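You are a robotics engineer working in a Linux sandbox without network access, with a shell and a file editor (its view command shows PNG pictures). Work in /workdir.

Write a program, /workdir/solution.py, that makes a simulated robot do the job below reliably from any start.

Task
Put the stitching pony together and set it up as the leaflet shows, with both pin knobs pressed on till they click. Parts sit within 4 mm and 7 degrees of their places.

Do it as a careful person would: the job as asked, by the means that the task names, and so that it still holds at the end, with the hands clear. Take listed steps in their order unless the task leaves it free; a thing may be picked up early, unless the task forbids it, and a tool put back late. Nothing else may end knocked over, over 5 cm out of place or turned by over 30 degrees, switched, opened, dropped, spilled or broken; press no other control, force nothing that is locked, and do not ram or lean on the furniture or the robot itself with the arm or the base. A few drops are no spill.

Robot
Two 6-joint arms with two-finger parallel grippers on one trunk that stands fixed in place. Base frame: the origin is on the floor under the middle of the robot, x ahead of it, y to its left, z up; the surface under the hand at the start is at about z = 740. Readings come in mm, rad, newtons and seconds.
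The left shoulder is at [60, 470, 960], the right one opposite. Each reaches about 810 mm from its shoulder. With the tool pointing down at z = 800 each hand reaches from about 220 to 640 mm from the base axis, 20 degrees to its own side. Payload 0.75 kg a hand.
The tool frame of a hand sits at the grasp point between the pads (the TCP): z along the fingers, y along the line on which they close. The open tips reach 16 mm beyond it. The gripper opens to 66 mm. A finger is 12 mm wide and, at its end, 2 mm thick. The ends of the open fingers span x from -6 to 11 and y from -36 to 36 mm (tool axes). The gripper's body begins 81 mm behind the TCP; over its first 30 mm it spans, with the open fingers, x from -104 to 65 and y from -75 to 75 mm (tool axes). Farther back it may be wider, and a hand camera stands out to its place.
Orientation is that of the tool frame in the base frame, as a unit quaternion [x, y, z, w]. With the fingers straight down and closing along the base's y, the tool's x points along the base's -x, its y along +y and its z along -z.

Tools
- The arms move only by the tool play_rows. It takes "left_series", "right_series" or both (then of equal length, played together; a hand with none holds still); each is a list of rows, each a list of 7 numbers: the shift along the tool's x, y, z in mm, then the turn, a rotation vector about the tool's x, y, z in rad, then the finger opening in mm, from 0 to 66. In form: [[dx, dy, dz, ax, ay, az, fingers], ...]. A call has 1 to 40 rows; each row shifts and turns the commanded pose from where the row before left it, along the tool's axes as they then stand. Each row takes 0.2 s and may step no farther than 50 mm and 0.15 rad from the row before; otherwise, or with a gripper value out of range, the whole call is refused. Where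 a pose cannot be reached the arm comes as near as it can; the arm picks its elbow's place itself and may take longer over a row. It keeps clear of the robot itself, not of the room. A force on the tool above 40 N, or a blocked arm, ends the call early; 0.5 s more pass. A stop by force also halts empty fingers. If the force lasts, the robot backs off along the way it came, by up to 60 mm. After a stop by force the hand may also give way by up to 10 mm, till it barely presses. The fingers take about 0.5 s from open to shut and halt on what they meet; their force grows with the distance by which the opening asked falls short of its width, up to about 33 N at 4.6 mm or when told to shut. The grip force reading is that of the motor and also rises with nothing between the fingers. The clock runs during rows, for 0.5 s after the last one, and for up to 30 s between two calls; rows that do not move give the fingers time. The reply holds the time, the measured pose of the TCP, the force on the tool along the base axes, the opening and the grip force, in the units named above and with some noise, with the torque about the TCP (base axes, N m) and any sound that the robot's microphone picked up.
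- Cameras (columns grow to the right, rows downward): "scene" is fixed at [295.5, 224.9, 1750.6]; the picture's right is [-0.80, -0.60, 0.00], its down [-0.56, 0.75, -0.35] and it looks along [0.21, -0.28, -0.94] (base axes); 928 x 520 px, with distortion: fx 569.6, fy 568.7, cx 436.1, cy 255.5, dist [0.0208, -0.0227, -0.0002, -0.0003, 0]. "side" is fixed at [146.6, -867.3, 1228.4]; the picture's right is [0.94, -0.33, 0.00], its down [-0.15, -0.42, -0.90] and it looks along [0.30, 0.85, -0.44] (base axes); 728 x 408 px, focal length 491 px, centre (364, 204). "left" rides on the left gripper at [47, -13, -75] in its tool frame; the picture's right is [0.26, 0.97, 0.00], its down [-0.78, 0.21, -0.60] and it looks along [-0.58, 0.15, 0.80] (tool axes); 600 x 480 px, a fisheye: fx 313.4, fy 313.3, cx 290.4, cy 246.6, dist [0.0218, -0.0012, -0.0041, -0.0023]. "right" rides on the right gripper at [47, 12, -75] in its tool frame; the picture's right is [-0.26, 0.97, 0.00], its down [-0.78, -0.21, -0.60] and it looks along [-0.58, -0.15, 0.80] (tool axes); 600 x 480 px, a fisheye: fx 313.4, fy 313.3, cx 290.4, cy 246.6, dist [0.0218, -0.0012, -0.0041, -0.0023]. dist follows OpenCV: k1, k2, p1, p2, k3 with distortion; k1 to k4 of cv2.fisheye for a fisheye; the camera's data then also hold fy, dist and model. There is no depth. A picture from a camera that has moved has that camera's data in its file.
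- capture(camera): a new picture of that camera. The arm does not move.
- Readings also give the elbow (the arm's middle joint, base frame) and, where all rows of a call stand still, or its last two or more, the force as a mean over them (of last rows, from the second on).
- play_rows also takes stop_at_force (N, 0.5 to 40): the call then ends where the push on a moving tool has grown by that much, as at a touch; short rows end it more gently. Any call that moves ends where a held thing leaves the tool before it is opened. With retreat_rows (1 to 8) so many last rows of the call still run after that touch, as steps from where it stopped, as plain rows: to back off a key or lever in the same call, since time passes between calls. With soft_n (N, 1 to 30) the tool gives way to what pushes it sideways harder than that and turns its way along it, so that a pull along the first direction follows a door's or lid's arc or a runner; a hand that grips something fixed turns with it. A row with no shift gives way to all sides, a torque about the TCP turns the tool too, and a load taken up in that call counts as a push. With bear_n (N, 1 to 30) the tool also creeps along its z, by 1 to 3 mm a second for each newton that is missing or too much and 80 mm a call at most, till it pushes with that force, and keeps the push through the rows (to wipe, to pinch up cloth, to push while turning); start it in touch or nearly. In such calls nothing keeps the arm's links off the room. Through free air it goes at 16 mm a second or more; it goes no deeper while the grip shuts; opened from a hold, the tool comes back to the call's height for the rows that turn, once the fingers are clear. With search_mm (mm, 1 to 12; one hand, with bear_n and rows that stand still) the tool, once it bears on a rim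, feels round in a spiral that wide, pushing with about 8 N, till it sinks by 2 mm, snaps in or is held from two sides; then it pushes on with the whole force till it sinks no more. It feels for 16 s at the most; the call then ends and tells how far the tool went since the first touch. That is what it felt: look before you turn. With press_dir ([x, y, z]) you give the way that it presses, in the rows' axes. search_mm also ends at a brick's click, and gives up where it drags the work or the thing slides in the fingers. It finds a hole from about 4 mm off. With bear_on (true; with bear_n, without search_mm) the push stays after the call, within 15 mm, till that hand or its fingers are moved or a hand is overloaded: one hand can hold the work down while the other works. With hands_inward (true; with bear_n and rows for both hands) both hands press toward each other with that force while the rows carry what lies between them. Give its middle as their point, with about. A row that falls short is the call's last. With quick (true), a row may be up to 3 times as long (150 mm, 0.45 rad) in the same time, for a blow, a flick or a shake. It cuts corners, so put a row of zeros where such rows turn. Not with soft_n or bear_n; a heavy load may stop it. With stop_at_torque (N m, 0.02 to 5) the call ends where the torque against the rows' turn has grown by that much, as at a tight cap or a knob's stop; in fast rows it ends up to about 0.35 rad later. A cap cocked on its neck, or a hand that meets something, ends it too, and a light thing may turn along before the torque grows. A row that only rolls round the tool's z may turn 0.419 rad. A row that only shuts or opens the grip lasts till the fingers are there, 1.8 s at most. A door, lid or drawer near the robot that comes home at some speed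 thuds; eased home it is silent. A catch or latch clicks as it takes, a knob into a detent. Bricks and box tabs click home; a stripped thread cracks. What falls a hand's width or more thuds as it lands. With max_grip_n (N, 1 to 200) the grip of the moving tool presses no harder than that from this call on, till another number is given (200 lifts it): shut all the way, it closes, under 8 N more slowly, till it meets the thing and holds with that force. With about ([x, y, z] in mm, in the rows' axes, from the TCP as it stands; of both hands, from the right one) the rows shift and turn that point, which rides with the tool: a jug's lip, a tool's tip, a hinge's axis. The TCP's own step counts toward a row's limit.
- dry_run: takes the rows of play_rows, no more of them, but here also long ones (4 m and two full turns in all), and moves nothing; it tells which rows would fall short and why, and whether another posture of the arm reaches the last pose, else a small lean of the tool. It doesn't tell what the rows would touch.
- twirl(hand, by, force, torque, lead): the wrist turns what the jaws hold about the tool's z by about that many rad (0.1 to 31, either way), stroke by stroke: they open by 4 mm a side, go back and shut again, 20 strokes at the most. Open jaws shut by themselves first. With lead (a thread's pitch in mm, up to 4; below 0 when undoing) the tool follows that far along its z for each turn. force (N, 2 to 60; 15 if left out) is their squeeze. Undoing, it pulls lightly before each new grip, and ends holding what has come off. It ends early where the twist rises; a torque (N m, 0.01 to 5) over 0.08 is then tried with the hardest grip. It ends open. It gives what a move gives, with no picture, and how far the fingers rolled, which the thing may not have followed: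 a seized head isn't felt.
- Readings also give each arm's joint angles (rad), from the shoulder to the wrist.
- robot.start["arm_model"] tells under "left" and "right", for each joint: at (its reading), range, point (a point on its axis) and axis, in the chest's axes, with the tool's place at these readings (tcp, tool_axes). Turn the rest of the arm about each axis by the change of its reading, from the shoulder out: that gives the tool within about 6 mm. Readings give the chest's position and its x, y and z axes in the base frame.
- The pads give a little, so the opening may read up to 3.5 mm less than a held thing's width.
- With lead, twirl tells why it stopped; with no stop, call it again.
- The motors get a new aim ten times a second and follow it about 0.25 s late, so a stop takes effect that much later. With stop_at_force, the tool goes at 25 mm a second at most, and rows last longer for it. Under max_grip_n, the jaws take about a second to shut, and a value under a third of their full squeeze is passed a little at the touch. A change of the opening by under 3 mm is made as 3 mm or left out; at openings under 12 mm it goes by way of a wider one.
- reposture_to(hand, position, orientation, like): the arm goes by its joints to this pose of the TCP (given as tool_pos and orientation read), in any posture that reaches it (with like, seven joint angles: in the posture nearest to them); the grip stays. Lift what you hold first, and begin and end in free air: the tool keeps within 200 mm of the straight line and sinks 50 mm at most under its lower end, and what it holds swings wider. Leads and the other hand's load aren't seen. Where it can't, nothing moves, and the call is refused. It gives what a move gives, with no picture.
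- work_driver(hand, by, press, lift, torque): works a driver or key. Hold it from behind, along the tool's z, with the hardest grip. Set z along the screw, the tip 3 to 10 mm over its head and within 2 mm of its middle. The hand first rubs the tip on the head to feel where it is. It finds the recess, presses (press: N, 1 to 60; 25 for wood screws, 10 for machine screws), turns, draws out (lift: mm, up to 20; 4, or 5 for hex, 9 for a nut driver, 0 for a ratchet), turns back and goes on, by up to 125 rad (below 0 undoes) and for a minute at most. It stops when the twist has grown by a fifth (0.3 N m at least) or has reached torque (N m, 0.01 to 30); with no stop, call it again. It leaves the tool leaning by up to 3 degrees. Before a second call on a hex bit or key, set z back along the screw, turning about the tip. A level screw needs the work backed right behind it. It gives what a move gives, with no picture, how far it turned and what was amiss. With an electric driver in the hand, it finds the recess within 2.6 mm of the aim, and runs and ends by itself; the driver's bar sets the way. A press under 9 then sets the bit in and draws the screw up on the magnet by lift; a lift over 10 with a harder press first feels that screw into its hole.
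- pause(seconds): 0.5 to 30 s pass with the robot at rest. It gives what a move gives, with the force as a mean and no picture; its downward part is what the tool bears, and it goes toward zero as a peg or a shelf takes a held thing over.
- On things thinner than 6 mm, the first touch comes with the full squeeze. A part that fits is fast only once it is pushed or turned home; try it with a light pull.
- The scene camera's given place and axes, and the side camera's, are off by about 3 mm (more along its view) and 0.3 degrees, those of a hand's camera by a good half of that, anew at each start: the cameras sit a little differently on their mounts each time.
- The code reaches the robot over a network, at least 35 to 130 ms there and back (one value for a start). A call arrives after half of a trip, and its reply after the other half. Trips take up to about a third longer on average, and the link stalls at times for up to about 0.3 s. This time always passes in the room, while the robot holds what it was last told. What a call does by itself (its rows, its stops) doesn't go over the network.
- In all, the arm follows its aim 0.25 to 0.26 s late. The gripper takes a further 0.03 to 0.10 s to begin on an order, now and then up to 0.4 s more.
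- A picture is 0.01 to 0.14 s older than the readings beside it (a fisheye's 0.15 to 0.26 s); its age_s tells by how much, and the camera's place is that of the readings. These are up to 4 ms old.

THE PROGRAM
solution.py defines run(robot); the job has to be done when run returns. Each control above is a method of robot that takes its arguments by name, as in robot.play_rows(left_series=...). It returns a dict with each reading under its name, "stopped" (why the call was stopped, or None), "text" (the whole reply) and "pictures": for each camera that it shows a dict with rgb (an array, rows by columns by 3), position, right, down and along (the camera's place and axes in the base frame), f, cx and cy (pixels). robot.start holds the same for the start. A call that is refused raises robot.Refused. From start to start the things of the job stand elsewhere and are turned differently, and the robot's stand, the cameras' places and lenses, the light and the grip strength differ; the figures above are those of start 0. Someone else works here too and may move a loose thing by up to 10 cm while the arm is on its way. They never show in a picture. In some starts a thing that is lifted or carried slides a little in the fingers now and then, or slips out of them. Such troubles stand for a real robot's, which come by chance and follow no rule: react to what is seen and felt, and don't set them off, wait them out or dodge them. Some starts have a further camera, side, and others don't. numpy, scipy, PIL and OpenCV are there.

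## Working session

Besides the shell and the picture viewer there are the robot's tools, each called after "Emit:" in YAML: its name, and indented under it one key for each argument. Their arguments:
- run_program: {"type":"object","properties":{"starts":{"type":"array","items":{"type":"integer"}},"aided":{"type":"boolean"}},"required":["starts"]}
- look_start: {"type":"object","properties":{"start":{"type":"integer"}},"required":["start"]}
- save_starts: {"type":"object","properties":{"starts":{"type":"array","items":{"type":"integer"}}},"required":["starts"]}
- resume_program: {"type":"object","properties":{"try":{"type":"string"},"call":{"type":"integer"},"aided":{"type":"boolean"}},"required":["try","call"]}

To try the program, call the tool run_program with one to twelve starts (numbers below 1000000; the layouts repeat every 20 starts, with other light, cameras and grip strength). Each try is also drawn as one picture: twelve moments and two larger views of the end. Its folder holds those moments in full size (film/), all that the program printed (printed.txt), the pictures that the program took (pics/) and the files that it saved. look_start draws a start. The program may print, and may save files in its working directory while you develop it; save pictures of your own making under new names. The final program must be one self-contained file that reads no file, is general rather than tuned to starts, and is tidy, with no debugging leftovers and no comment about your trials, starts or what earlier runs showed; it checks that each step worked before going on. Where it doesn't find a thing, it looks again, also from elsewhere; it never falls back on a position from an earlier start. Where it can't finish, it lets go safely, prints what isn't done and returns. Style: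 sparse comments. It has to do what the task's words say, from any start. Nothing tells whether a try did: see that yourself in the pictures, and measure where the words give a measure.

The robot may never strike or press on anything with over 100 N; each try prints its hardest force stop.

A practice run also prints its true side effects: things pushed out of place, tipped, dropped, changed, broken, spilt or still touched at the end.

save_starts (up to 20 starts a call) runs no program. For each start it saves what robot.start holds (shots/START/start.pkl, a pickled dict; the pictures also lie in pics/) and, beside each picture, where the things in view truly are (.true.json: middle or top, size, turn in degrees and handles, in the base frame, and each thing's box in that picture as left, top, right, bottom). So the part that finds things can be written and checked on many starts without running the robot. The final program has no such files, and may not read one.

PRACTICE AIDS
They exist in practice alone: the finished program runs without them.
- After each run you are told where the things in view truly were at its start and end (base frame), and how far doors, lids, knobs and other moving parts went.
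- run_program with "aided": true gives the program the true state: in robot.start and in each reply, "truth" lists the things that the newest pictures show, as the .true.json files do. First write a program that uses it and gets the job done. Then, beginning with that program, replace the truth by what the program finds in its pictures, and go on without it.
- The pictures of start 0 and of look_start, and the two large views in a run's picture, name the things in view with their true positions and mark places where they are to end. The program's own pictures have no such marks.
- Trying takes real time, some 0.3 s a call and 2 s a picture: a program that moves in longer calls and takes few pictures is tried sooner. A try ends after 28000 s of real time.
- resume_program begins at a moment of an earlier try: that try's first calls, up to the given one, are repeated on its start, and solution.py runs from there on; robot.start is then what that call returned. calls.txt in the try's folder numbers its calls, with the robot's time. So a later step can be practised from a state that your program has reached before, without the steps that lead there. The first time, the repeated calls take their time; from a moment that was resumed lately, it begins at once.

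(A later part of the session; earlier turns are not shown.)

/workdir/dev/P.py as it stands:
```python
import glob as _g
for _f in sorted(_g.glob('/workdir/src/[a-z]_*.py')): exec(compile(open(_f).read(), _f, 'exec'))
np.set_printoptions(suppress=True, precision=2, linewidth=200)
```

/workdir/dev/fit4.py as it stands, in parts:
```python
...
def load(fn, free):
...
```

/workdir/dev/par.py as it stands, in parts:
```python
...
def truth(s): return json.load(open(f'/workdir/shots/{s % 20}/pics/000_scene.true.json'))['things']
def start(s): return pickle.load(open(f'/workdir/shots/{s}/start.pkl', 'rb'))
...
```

```bash
cd /workdir/dev
python3 - <<'E'
from par import *
for s in range(20):
    st=start(s); t=truth(s); m=st['arm_model']['left']
    print(s, t[0]['centre'], t[0]['yaw'], t[0]['foot_top_z'], t[0]['size'], st['chest position'], np.round(m['point'][0],1), np.round(m['point'][1],1), np.round(st['pictures']['scene']['position']), np.round(st['left_tool_pos']), np.round(st['right_tool_pos']))
print(st['arm_model']['right']); print(st.keys())
L=pickle.load(open('/workdir/runs/008_start2/log.pkl','rb')); print(np.abs(cv2.imread('/workdir/runs/008_start2/pics/010_left.png')[:,:,::-1].astype(int)-L[2]['pic']['rgb']).max()); print(L[2]['read']['text']); print(open('/workdir/runs/008_start2/calls.txt').read()[:600])
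E
```

```text
0 [535.0, -45.0, 761.0] -90.0 [740.0, 782.0] [320.0, 110.0, 42.0] [-0.1, -0.1, 959.7] [ 60. 470. -48.] [ 60. 470.   0.] [ 296.  225. 1751.] [350.  36. 957.] [ 347. -233. 1066.]
1 [485.0, 5.0, 761.0] -90.0 [740.0, 782.0] [320.0, 110.0, 42.0] [0.0, 0.0, 960.1] [ 60. 470. -48.] [ 60. 470.   0.] [ 526.  116. 1783.] [348.  50. 957.] [ 388. -277. 1046.]
2 [542.0, 8.0, 761.0] -89.0 [740.0, 782.0] [320.0, 110.0, 42.0] [0.0, 0.2, 959.9] [ 60. 470. -48.] [ 60. 470.   0.] [ 302.   68. 1835.] [ 271.  100. 1064.] [ 370. -191.  981.]
3 [494.0, -2.0, 761.0] -91.0 [740.0, 782.0] [320.0, 110.0, 42.0] [0.0, 0.1, 960.1] [ 60.  470.  -48.1] [ 60. 470.   0.] [ 155. -250. 1810.] [ 288.   16. 1035.] [ 371. -355. 1087.]
4 [514.0, 79.0, 761.0] -90.0 [740.0, 782.0] [320.0, 110.0, 42.0] [-0.1, -0.0, 960.0] [ 60. 470. -48.] [ 60. 470.   0.] [ 316.  -32. 1800.] [322. 144. 998.] [ 390. -218.  980.]
5 [485.0, 5.0, 761.0] -90.0 [740.0, 782.0] [320.0, 110.0, 42.0] [0.1, 0.1, 959.9] [ 60. 470. -48.] [ 60. 470.   0.] [  -5. -268. 2157.] [ 333.  118. 1037.] [ 322. -144. 1065.]
6 [535.0, 155.0, 761.0] -90.0 [740.0, 782.0] [320.0, 110.0, 42.0] [0.1, 0.2, 959.9] [ 60. 470. -48.] [ 60. 470.   0.] [  21.  372. 2112.] [ 304.  181. 1080.] [ 278.  -75. 1050.]
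7 [485.0, -95.0, 761.0] -90.0 [740.0, 782.0] [320.0, 110.0, 42.0] [0.0, 0.0, 959.9] [ 60. 470. -48.] [ 60. 470.   0.] [ 154. -101. 1807.] [ 287.   29. 1046.] [ 435. -382. 1030.]
8 [485.0, 5.0, 761.0] -90.0 [740.0, 782.0] [320.0, 110.0, 42.0] [0.1, 0.0, 960.1] [ 60. 470. -48.] [ 60. 470.   0.] [  18.  -63. 1772.] [ 282.   64. 1046.] [ 430. -311. 1051.]
9 [506.0, 71.0, 761.0] -89.0 [740.0, 782.0] [320.0, 110.0, 42.0] [0.0, 0.0, 959.9] [ 60. 470. -48.] [ 60. 470.   0.] [ 527.  143. 1873.] [ 341.   88. 1028.] [ 343. -237. 1003.]
10 [600.0, 55.0, 761.0] 85.0 [740.0, 782.0] [320.0, 110.0, 42.0] [-0.1, -0.1, 960.0] [ 60. 470. -48.] [ 60. 470.   0.] [  24.  110. 2096.] [ 281.   68. 1061.] [ 371. -191. 1013.]
11 [476.0, 23.0, 761.0] -85.0 [740.0, 782.0] [320.0, 110.0, 42.0] [-0.0, 0.1, 960.1] [ 60.  470.  -48.1] [ 60. 470.   0.] [ 502.   84. 1889.] [ 344.   76. 1007.] [ 349. -229. 1004.]
12 [469.0, -8.0, 761.0] -85.0 [740.0, 782.0] [320.0, 110.0, 42.0] [-0.1, 0.1, 960.0] [ 60. 470. -48.] [ 60. 470.   0.] [ 251.  127. 1809.] [347.  59. 982.] [ 352. -223. 1064.]
13 [485.0, 205.0, 761.0] -90.0 [740.0, 782.0] [320.0, 110.0, 42.0] [0.0, 0.1, 960.1] [ 60. 470. -48.] [ 60. 470.   0.] [ 165.  284. 1792.] [434. 338. 994.] [ 344.  -74. 1033.]
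14 [534.0, 66.0, 761.0] -91.0 [740.0, 782.0] [320.0, 110.0, 42.0] [-0.1, 0.1, 959.9] [ 60. 470. -48.] [ 60. 470.   0.] [ 267.  378. 1750.] [ 327.  131. 1021.] [ 368. -196. 1009.]
15 [554.0, -9.0, 761.0] 88.0 [740.0, 782.0] [320.0, 110.0, 42.0] [-0.1, 0.0, 960.0] [ 60. 470. -48.] [ 60. 470.   0.] [ 741.  -74. 1809.] [347.  59. 958.] [ 367. -253. 1054.]
16 [592.0, 54.0, 761.0] -91.0 [740.0, 782.0] [320.0, 110.0, 42.0] [0.2, -0.0, 960.0] [ 60. 470. -48.] [ 60. 470.   0.] [ 242.  346. 1822.] [ 321.  148. 1027.] [ 264. -117. 1074.]
17 [601.0, 87.0, 761.0] -88.0 [740.0, 782.0] [320.0, 110.0, 42.0] [0.1, 0.1, 959.9] [ 60. 470. -48.] [ 60. 470.   0.] [ 604.   41. 1868.] [ 332.  119. 1036.] [ 369. -194. 1003.]
18 [485.0, 5.0, 761.0] -90.0 [740.0, 782.0] [320.0, 110.0, 42.0] [-0.1, -0.0, 960.0] [ 60. 470. -48.] [ 60. 470.   0.] [ 240.   52. 1832.] [388. 151. 958.] [ 366. -199.  996.]
19 [488.0, 69.0, 761.0] -89.0 [740.0, 782.0] [320.0, 110.0, 42.0] [-0.0, -0.0, 960.0] [ 60. 470. -48.] [ 60. 470.   0.] [ 577.  148. 1844.] [ 334.  112. 1011.] [ 375. -182. 1014.]
{'at': [0.73967, 0.24347, 0.0, 1.40447, -0.00017, 1.50849, 0.73513], 'range': [[-3.05433, 3.05433], [-1.81514, 1.22173], [0.0, 0.0], [0.03491, 3.10669], [-3.05433, 3.05433], [-1.8326, 2.19911], [-3.05433, 3.05433]], 'point': [[60.0, -470.0, -48.0], [60.0, -470.0, 0.0], [60.0, -470.0, 0.0], [156.1, -382.3, 276.8], [303.4, -247.9, 261.4], [377.0, -180.7, 253.7], [375.9, -181.7, 148.9]], 'axis': [[0.0, 0.0, 1.0], [-0.6741, 0.7386, 0.0], [0.0, 0.0, 0.0], [-0.6741, 0.7386, 0.0], [0.7364, 0.6721, -0.0771], [-0.6741, 0.7386, -0.0002], [-0.0109, -0.0102, -0.9999]], 'slides': [False, False, False, False, False, False, False], 'tcp': [374.9, -182.7, 53.9], 'tool_axes': [[-0.9999, -0.0037, 0.0102], [-0.0038, 0.9999, -0.0102], [-0.0101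, -0.0102, -0.9999]]}
dict_keys(['stopped', 'text', 't', 'left_tool_pos', 'left_orientation', 'left_contact_force', 'left_wrist_torque', 'left_gripper_width', 'left_grasp_force', 'left_joint angles', 'left_elbow', 'right_tool_pos', 'right_orientation', 'right_contact_force', 'right_wrist_torque', 'right_gripper_width', 'right_grasp_force', 'right_joint angles', 'right_elbow', 'chest position', 'chest axes', 'pictures', 'arm_model'])
0
t: 14.2
left_tool_pos: [523.2, 422.8, 825.6]
left_orientation: [0.48, 0.877, 0.0, 0.023]
left_contact_force: [-1.4, -0.3, 2.0]
left_mean force: [-0.62, -0.11, 1.63]
left_wrist_torque: [-0.02, -0.02, 0.0]
left_gripper_width: 65.9
left_grasp_force: 0.0
left_joint angles: [0.094, 0.538, 0.0, 1.604, 0.021, 0.958, -0.92]
left_elbow: [264.1, 451.0, 1187.0]
right_tool_pos: [248.7, -560.1, 1078.2]
right_orientation: [0.002, 1.0, 0.006, 0.003]
right_contact_force: [2.6, -0.8, 1.4]
right_mean force: [3.02, -1.07, 1.02]
right_wrist_torque: [-0.09, -0.08, -0.03]
right_gripper_width: 65.9
right_grasp_force: 0.1
right_joint angles: [-0.457, -0.494, 0.0, 1.979, 0.012, 1.658, -0.454]
right_elbow: [-20.9, -430.1, 1252.0]
left joints allow a turn about the tool's z of: [2.094, -3.84]
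chest position: [0.0, 0.2, 959.9]
chest axes: [[1.0, 0.0, 0.0], [0.0, 1.0, 0.0], [0.0, 0.0, 1.0]]
1 3.8 s play_rows
2 7.2 s play_rows
3 7.3 s capture
4 7.5 s capture
5 10.1 s play_rows
6 12.4 s play_rows
7 14.2 s play_rows
8 14.3 s capture
9 15.8 s play_rows
10 18.9 s play_rows
11 20.8 s play_rows
12 20.8 s capture
13 22.3 s play_rows
14 24.9 s play_rows
15 26.7 s play_rows
16 26.8 s capture
17 28.2 s play_rows
18 32.0 s play_rows
19 34.0 s play_rows
20 34.1 s capture
21 35.8 s play_rows
22 39.4 s play_rows
23 41.4 s play_rows
24 41.5 s capture
25 43.1 s play_rows
26 48.7 s play_rows
27 50.7 s play_rows
28 50.8 s capture
29 52.5 s play_rows
30 57.2 s play_rows
31 58.8 s play_rows
32 58.9 s
```

```bash
cd /workdir; ls -la . src dev runs v | head -150
```

```text
.:
total 44
drwxr-xr-x  9 agent agent 4096 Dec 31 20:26 .
drwxr-xr-x 22 root  root  4096 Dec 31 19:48 ..
drwxr-xr-x  3 agent agent 4096 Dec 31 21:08 dev
drwxr-xr-x  2 agent agent 4096 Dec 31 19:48 pics
drwxr-xr-x 12 agent agent 4096 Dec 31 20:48 runs
drwxr-xr-x 22 agent agent 4096 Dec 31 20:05 shots
-rw-r--r--  1 agent agent 1218 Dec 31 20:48 solution.py
drwxr-xr-x  2 agent agent 4096 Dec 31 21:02 src
drwxr-xr-x  3 agent agent 4096 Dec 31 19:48 start0
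drwxr-xr-x  2 agent agent 4096 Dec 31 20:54 v

dev:
total 7972
drwxr-xr-x 3 agent agent    4096 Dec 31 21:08 .
drwxr-xr-x 9 agent agent    4096 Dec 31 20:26 ..
-rw-r--r-- 1 agent agent     178 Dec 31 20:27 P.py
drwxr-xr-x 2 agent agent    4096 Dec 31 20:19 __pycache__
-rw-r--r-- 1 agent agent    2490 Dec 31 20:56 armfit.py
-rw-r--r-- 1 agent agent    5190 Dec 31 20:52 ba.py
-rw-r--r-- 1 agent agent     211 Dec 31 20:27 build.py
-rw-r--r-- 1 agent agent    1867 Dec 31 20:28 col.py
-rw-r--r-- 1 agent agent    2003 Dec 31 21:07 col2.py
-rw-r--r-- 1 agent agent     882 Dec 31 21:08 col3.py
-rw-r--r-- 1 agent agent 5629926 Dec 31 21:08 colours.pkl
-rw-r--r-- 1 agent agent    4862 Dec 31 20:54 fit1.py
-rw-r--r-- 1 agent agent    2944 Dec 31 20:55 fit2.py
-rw-r--r-- 1 agent agent    3832 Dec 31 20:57 fit3.py
-rw-r--r-- 1 agent agent    1878 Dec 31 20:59 fit4.py
-rw-r--r-- 1 agent agent     670 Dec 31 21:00 fit5.py
-rw-r--r-- 1 agent agent    1502 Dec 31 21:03 fit6.py
-rw-r--r-- 1 agent agent    2335 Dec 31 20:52 fitfinger.py
-rw-r--r-- 1 agent agent    9738 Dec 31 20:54 init.pkl
-rw-r--r-- 1 agent agent    5055 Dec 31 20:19 kin.py
-rw-r--r-- 1 agent agent    5335 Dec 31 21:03 par.py
-rw-r--r-- 1 agent agent  358625 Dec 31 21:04 rows.pkl
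-rw-r--r-- 1 agent agent  401914 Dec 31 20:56 st2.pkl
-rw-r--r-- 1 agent agent  409796 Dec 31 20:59 st3.pkl
-rw-r--r-- 1 agent agent  413379 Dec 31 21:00 st4.pkl
-rw-r--r-- 1 agent agent  412967 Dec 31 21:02 st5.pkl
-rw-r--r-- 1 agent agent  413160 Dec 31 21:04 st6.pkl
-rw-r--r-- 1 agent agent    2320 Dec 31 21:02 zoom.py

runs:
total 48
drwxr-xr-x 12 agent agent 4096 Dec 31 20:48 .
drwxr-xr-x  9 agent agent 4096 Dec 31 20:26 ..
drwxr-xr-x  3 agent agent 4096 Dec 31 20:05 002_start0
drwxr-xr-x  4 agent agent 4096 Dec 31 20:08 003_start0
drwxr-xr-x  4 agent agent 4096 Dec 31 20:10 004_start8
drwxr-xr-x  4 agent agent 4096 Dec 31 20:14 005_start8
drwxr-xr-x  4 agent agent 4096 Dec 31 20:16 006_start8
drwxr-xr-x  4 agent agent 4096 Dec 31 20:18 007_start8
drwxr-xr-x  4 agent agent 4096 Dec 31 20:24 008_start0
drwxr-xr-x  4 agent agent 4096 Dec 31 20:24 008_start12
drwxr-xr-x  4 agent agent 4096 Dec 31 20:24 008_start2
drwxr-xr-x  4 agent agent 4096 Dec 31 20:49 009_start0

src:
total 36
drwxr-xr-x 2 agent agent  4096 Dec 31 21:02 .
drwxr-xr-x 9 agent agent  4096 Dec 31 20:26 ..
-rw-r--r-- 1 agent agent 12549 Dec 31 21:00 a_geom.py
-rw-r--r-- 1 agent agent   879 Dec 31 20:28 b_parts.py
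-rw-r--r-- 1 agent agent  7700 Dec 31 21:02 c_view.py

v:
total 15244
drwxr-xr-x 2 agent agent    4096 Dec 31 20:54 .
drwxr-xr-x 9 agent agent    4096 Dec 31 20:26 ..
-rw-r--r-- 1 agent agent  292709 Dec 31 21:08 a.png
-rw-r--r-- 1 agent agent 2749426 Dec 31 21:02 b.png
-rw-r--r-- 1 agent agent 1556584 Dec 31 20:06 c.png
-rw-r--r-- 1 agent agent  892777 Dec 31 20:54 m0.png
-rw-r--r-- 1 agent agent 2844922 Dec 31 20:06 m1.png
-rw-r--r-- 1 agent agent  781825 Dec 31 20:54 m12.png
-rw-r--r-- 1 agent agent  790762 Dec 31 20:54 m2.png
-rw-r--r-- 1 agent agent 2859098 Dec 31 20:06 m3.png
-rw-r--r-- 1 agent agent 2812421 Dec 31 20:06 m4.png
```

```bash
cd /workdir; cat src/a_geom.py; cat src/b_parts.py; cat /tmp/colours.txt
```

```text
"""Assembles the stitching pony: model-based tracking of all parts, regrasp planning, compliant insertion."""
import itertools

import cv2
import numpy as np
from scipy.spatial import ConvexHull
from scipy.spatial.transform import Rotation

DEG = np.pi / 180
HANDS = ('left', 'right')
TABLE = 740.0
EX, EY, EZ = np.eye(3)


# ---------------------------------------------------------------- poses

def norm(v, axis=-1):
    return np.linalg.norm(v, axis=axis)


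def unit(v):
    v = np.asarray(v, float)
    return v / (np.linalg.norm(v, axis=-1, keepdims=True) + 1e-12)


def skew(v):
    return np.array([[0, -v[2], v[1]], [v[2], 0, -v[0]], [-v[1], v[0], 0]], float)


def rot(v):
    return cv2.Rodrigues(np.asarray(v, float))[0]


def rotvec(R):
    return Rotation.from_matrix(R[:3, :3]).as_rotvec()


def angle(R):
    return np.arccos(np.clip((np.trace(R[:3, :3]) - 1) / 2, -1, 1))


def rx(a):
    return rot(EX * a)


def ry(a):
    c, s = np.cos(a), np.sin(a)
    return np.array([[c, 0, s], [0, 1, 0], [-s, 0, c]])


def rz(a):
    c, s = np.cos(a), np.sin(a)
    return np.array([[c, -s, 0], [s, c, 0], [0, 0, 1]])


def turn_onto(a, b):
    """The smallest rotation that takes direction a to direction b."""
    a, b = unit(a), unit(b)
    c = np.cross(a, b)
    if norm(c) < 1e-9:
        return np.eye(3) if a @ b > 0 else rot(unit(np.cross(a, [.3, .5, .8])) * np.pi)
    return rot(unit(c) * np.arctan2(norm(c), a @ b))


def pose(p=(0, 0, 0), R=None):
    T = np.eye(4)
    T[:3, 3] = p
    if R is not None:
        T[:3, :3] = R
    return T


def inv(T):
    return pose(-T[:3, :3].T @ T[:3, 3], T[:3, :3].T)


def apply(T, P):
    return np.asarray(P, float) @ T[:3, :3].T + T[:3, 3]


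def shifted(T, d):
    return pose(T[:3, 3] + d, T[:3, :3])


def nudge(T, d):
    """T moved by the shift d[:3] and the turn d[3:], both in its own axes."""
    return T @ pose(d[:3], rot(d[3:]))


def between(A, B):
    D = inv(A) @ B
    return np.r_[D[:3, 3], rotvec(D)]


def blend(A, B, t):
    return nudge(A, between(A, B) * t)


def adjoint(T):
    """Takes a small motion of frame T, in its own axes, to the same motion of the parent frame."""
    A = np.zeros((6, 6))
    A[:3, :3] = A[3:, 3:] = T[:3, :3]
    A[:3, 3:] = skew(T[:3, 3]) @ T[:3, :3]
    return A


# ---------------------------------------------------------------- solids

class Piece:
    """A convex solid; without a material it is cut out of the others."""

    def __init__(self, verts, mat=None):
        self.verts, self.mat = np.array(verts, float), mat
        planes = []
        self.hull = ConvexHull(self.verts)
        for e in self.hull.equations:
            if not any(np.abs(e - q).max() < 1e-5 for q in planes):
                planes.append(e)
        self.planes = np.array(planes)
        on = np.abs(self.verts @ self.planes[:, :3].T + self.planes[:, 3]) < 1e-4
        shared = on.astype(int) @ on.T
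        self.edges = [(i, j, *np.flatnonzero(on[i] & on[j])[:2]) for i, j in zip(*np.nonzero(np.triu(shared, 1) >= 2))]


def span(r):
    return (-r / 2, r / 2) if np.isscalar(r) else r


def box(x, y, z, mat=None):
    return Piece(list(itertools.product(span(x), span(y), span(z))), mat)


def stack(levels, mat=None, axis=2):
    """The hull of rectangles (height, extent, extent) set along an axis."""
    verts = [(a, b, h) for h, u, v in levels for a in span(u) for b in span(v)]
    return Piece(np.roll(verts, axis - 2, axis=1), mat)


def lathe(profile, mat=None, at=(0, 0), sides=28):
    t = np.arange(sides) * 2 * np.pi / sides
    k = 2 / (1 + np.cos(np.pi / sides))
    return Piece([(at[0] + k * r * np.cos(a), at[1] + k * r * np.sin(a), z) for z, r in profile for a in t], mat)


def cylinder(r, z0, z1, mat=None, at=(0, 0)):
    return lathe([(z0, r), (z1, r)], mat, at)


class Shape:
    """Convex pieces less cut-outs, with points sampled along the edges that result."""

    def __init__(self, *pieces, step=1.5):
        self.pieces = pieces
        self.planes = np.vstack([p.planes for p in pieces])
        self.first = np.cumsum([0] + [len(p.planes) for p in pieces[:-1]])
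        self.solid = np.array([p.mat is not None for p in pieces])
        self.mats = np.array([-1 if p.mat is None else p.mat for p in pieces])
        self.verts = np.vstack([p.verts for p in pieces if p.mat is not None])
        self.lo, self.hi = self.verts.min(0), self.verts.max(0)
        self.middle = (self.lo + self.hi) / 2
        self.radius = norm(self.verts - self.middle).max()
        self.hull = self.verts[ConvexHull(self.verts).vertices]
        self._sample_edges(step)
        self._sample_faces()

    def _sample_faces(self, count=1500):
        corners = np.vstack([p.verts[p.hull.simplices] for p in self.pieces])
        normals = np.vstack([p.hull.equations[:, :3] * (-1 if p.mat is None else 1) for p in self.pieces])
        area = np.cumsum(norm(np.cross(corners[:, 1] - corners[:, 0], corners[:, 2] - corners[:, 0]))) / 2
        u = np.arange(count)[:, None] * [.8191725, .6710436, .5497005] % 1 + 1e-6
        k, r = np.searchsorted(area, u[:, 0] * area[-1] * .99999), np.sqrt(u[:, 1])
        P = (corners[k] * np.c_[1 - r, r * (1 - u[:, 2]), r * u[:, 2]][:, :, None]).sum(1)
        keep = (self.distance(P + .1 * normals[k]) > 0) & (self.distance(P - .1 * normals[k]) < 0)
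        self.face, self.face_normal, self.area = P[keep], normals[k][keep], area[-1] * keep.mean()
        depth = self._depths(self.face - .1 * self.face_normal)
        self.face_mat = self.mats[np.where(self.solid, depth, np.inf).argmin(1)]
        self.centre = self.face.mean(0)

    def _sample_edges(self, step):
        rows = []
        for k, p in enumerate(self.pieces):
            sign = 1 if self.solid[k] else -1
            for e, (i, j, f, g) in enumerate(p.edges):
                a, b = p.verts[i], p.verts[j]
                n = max(1, int(norm(b - a) / step))
                for m in range(n):
                    t = (m + .5) / n
                    rows.append([*(a + t * (b - a)), *unit(b - a), *(sign * p.planes[f, :3]), *(sign * p.planes[g, :3]),
                                 norm(b - a) / n, k, e, t])
        rows = np.array(rows)
        P, tangent, n1, n2 = np.split(rows[:, :12], 4, axis=1)
        around = (np.arange(24) + .37) * np.pi / 12
        ring = n1[:, None] * np.cos(around)[:, None] + np.cross(tangent, n1)[:, None] * np.sin(around)[:, None]
        inside = self.distance((P[:, None] + .05 * ring).reshape(-1, 3)).reshape(len(P), 24) < 0
        count = inside.sum(1)
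        smooth = (n1 * n2).sum(1) > np.cos(20 * DEG)
        keep = (count > 0) & (count < 24) & (smooth | (count != 12))
        keep[keep] = np.isin(np.arange(keep.sum()), np.unique(P[keep].round(2), axis=0, return_index=True)[1])
        self.points, self.tangent, self.n1, self.n2 = P[keep], tangent[keep], n1[keep], n2[keep]
        self.origin, self.gap = rows[keep, 13:], rows[keep, 12]
        self.smooth = (smooth & (np.abs(count - 12) <= 2))[keep]
        self.outward = -unit((ring * inside[:, :, None]).sum(1))[keep]
        self.crease = np.abs(count[keep] - 12) * 15
        self.sharpness = np.cos(count[keep] * np.pi / 24)
        self.hollow = count[keep] > 13
        self.rank = (np.arange(keep.sum()) * .6180339887) % 1
        skin = self.points[~self.hollow]
        self.skin = np.vstack([self.hull, skin[np.unique((skin / 3.5).round(), axis=0, return_index=True)[1]]])

    def _depths(self, P):
        return np.maximum.reduceat(P @ self.planes[:, :3].T + self.planes[:, 3], self.first, axis=1)

    def distance(self, P):
        """Signed distance of points from the solid; a lower bound near its edges."""
        d = self._depths(P)
        out = d[:, self.solid].min(1)
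        return out if self.solid.all() else np.maximum(out, -d[:, ~self.solid].min(1) + 1e-3)

    def rests(self):
        """The poses, on a floor at height 0, in which it stays."""
        hull, found = ConvexHull(self.hull), []
        for e in hull.equations:
            if not any(T[2, :3] @ e[:3] < -.999 for T in found):
                T = pose((0, 0, -e[3]), turn_onto(e[:3], -EZ))
                foot, centre = apply(T, self.hull), apply(T, self.centre)
                foot = cv2.convexHull(np.float32(foot[foot[:, 2] < .02, :2]))
                if cv2.pointPolygonTest(foot, (float(centre[0]), float(centre[1])), True) > .03 * centre[2]:
                    found.append(shifted(T, -centre * [1, 1, 0]))
        return found

    def cast(self, origin, dirs):
        """Range and material of the first hit along each ray; inf and -1 for a miss."""
        slope = (dirs @ self.planes[:, :3].T).astype(np.float32)
        slope[np.abs(slope) < 1e-7] = 1e-7
        t = -(self.planes[:, :3] @ origin + self.planes[:, 3]).astype(np.float32) / slope
        enter = np.maximum(np.maximum.reduceat(np.where(slope < 0, t, -1e6), self.first, axis=1), 0)
        leave = np.minimum.reduceat(np.where(slope > 0, t, 1e6), self.first, axis=1)
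        hit = enter < leave
        if self.solid.all():
            depth = np.where(hit, enter, np.inf)
            k = depth.argmin(1)
            depth = depth.min(1)
            return depth, np.where(np.isfinite(depth), self.mats[k], -1)
        depth = np.where(hit, np.where(self.solid, enter, leave), np.inf)
        probe = depth[:, :, None] + .03
        within = (enter[:, None] < probe) & (probe < leave[:, None])
        depth[~within[:, :, self.solid].any(2) | within[:, :, ~self.solid].any(2)] = np.inf
        k, rays = depth.argmin(1), np.arange(len(dirs))
        mat = self.mats[(within[rays, k] & self.solid).argmax(1)]
        depth = depth[rays, k]
        return depth, np.where(np.isfinite(depth), mat, -1)


def cast(bodies, origin, dirs):
    """Range, body number and material that rays meet first among (shape, pose) pairs."""
    depth, who, mat = np.full(len(dirs), np.inf), np.full(len(dirs), -1), np.full(len(dirs), -1)
    for k, (shape, T) in enumerate(bodies):
        to = apply(T, shape.middle) - origin
        reach = to @ to - shape.radius ** 2
        rays = np.flatnonzero(dirs @ to > np.sqrt(reach)) if reach > 0 else np.arange(len(dirs))
        if len(rays):
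            d, m = shape.cast(apply(inv(T), origin), dirs[rays] @ T[:3, :3])
            nearer = d < depth[rays]
            rays = rays[nearer]
            depth[rays], who[rays], mat[rays] = d[nearer], k, m[nearer]
    return depth, who, mat


# ---------------------------------------------------------------- lenses

class Lens:
    def __init__(self, picture):
        self.f = np.array([picture['f'], picture.get('fy', picture['f'])], float)
        self.c = np.array([picture['cx'], picture['cy']], float)
        self.k = np.r_[np.array(picture.get('dist', ()), float), np.zeros(5)][:5]
        self.fisheye = picture.get('model') == 'fisheye'
        self.size = np.array(picture['rgb'].shape[1::-1])

    def project(self, P):
        k, x, y, z = self.k.tolist(), P[..., 0], P[..., 1], P[..., 2]
        if self.fisheye:
            r = np.sqrt(x * x + y * y) + 1e-6
            a = np.minimum(np.arctan2(r, z), 1.45)
            s = a * a
            g = a * (1 + s * (k[0] + s * (k[1] + s * (k[2] + s * k[3])))) / r
            x, y = x * g, y * g
        else:
            x, y = x / np.maximum(z, 1.), y / np.maximum(z, 1.)
            s = np.minimum(x * x + y * y, 1.5)
            g = 1 + s * (k[0] + s * (k[1] + s * k[4])) + 2 * (k[2] * y + k[3] * x)
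            x, y = x * g + k[3] * s, y * g + k[2] * s
        return np.stack([x * float(self.f[0]) + float(self.c[0]), y * float(self.f[1]) + float(self.c[1])], -1)

    def rays(self, pixels):
        k, m = self.k, (np.asarray(pixels, float).reshape(-1, 2) - self.c) / self.f
        if self.fisheye:
            r = a = np.minimum(norm(m), 1.35) + 1e-9
            for _ in range(4):
                s = a * a
                a = r / (1 + s * (k[0] + s * (k[1] + s * (k[2] + s * k[3]))))
            return np.c_[unit(m) * np.sin(a)[:, None], np.cos(a)]
        P = np.c_[m, np.ones(len(m))]
        for _ in range(4):
            P[:, :2] += m - (self.project(P) - self.c) / self.f
        return unit(P)

    def sees(self, pixels, margin=3):
        ok = ((pixels >= margin) & (pixels < self.size - 1 - margin)).all(-1)
        return ok & (norm((pixels - self.c) / self.f) < 1.0) if self.fisheye else ok


def camera_pose(picture):
    u, _, vt = np.linalg.svd(np.array([picture['right'], picture['down'], picture['along']], float).T)
    return pose(picture['position'], u @ vt)
WALNUT, BEECH, RED, BLACK, STEEL, CREAM, BLUE, GOLD, ORANGE, YELLOW, GREEN, BENCH = range(12)
COLOURS = {
    WALNUT: [((.26, -.14, -.66), (.04, .04, .29), (-.10, .13))],
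    BEECH: [((.22, -.29, -.06), (.03, .04, .20), (-.05, .06))],
    RED: [((.71, -.09, -1.02), (.14, .03, .38), (-.19, .09))],
    BLACK: [((.03, -.01, -1.02), (.03, .03, .45), (-.05, .05))],
    CREAM: [((.02, -.07, .26), (.03, .04, .22), (-.03, -.01))],
    BLUE: [((-.20, .32, -1.17), (.08, .08, .15), (.28, -.42))],
    GOLD: [((.25, -.81, -.61), (.05, .25, .15), (-.15, .69))],
    ORANGE: [((.53, -.38, -.71), (.10, .12, .30), (-.21, .23))],
    YELLOW: [((.13, -.52, -.02), (.04, .11, .37), (-.10, .11))],
    GREEN: [((-.30, -.23, -.23), (.06, .05, .22), (-.17, -.05))],
    BENCH: [((-.04, -.18, -.42), (.20, .10, .39), (.03, -.06)),
            ((.00, .00, -.04), (.02, .02, .23), (.02, -.03))],
}
COLOURS = {
    WALNUT: [((.27, -.15, -.93), (.05, .05, .40), (-.12, .15)),
             ((.28, -.16, -.56), (.04, .04, .16), (-.16, .15))],
    BEECH: [((.28, -.37, -.62), (.04, .06, .25), (-.01, -.01)),
            ((.22, -.30, -.01), (.03, .04, .16), (-.08, .04))],
    RED: [((.78, -.12, -1.45), (.12, .05, .25), (-.20, .09)),
          ((.77, -.09, -.80), (.09, .04, .15), (-.50, .15))],
    BLACK: [((.04, -.02, -1.19), (.04, .04, .45), (-.05, .05))],
    CREAM: [((.01, -.06, .24), (.04, .06, .18), (-.09, -.00))],
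    BLUE: [((-.24, .36, -1.19), (.06, .05, .15), (-.10, -.04))],
    GOLD: [((.28, -.98, -.67), (.03, .16, .17), (.09, -.56))],
    ORANGE: [((.62, -.49, -.95), (.04, .07, .19), (.15, -.29)),
             ((.52, -.34, -.66), (.07, .10, .36), (-.02, -.04))],
    YELLOW: [((.20, -.64, -.47), (.03, .07, .21), (.00, -.19)),
             ((.09, -.50, .19), (.05, .07, .17), (-.17, .19))],
    GREEN: [((-.19, -.20, -.93), (.04, .05, .27), (-.02, -.00)),
            ((-.22, -.16, -.23), (.03, .03, .14), (.01, -.03))],
    BENCH: [((.02, -.02, -.34), (.02, .03, .27), (-.01, .00)),
            ((.00, .00, -.06), (.02, .03, .20), (.03, -.04))],
}
```

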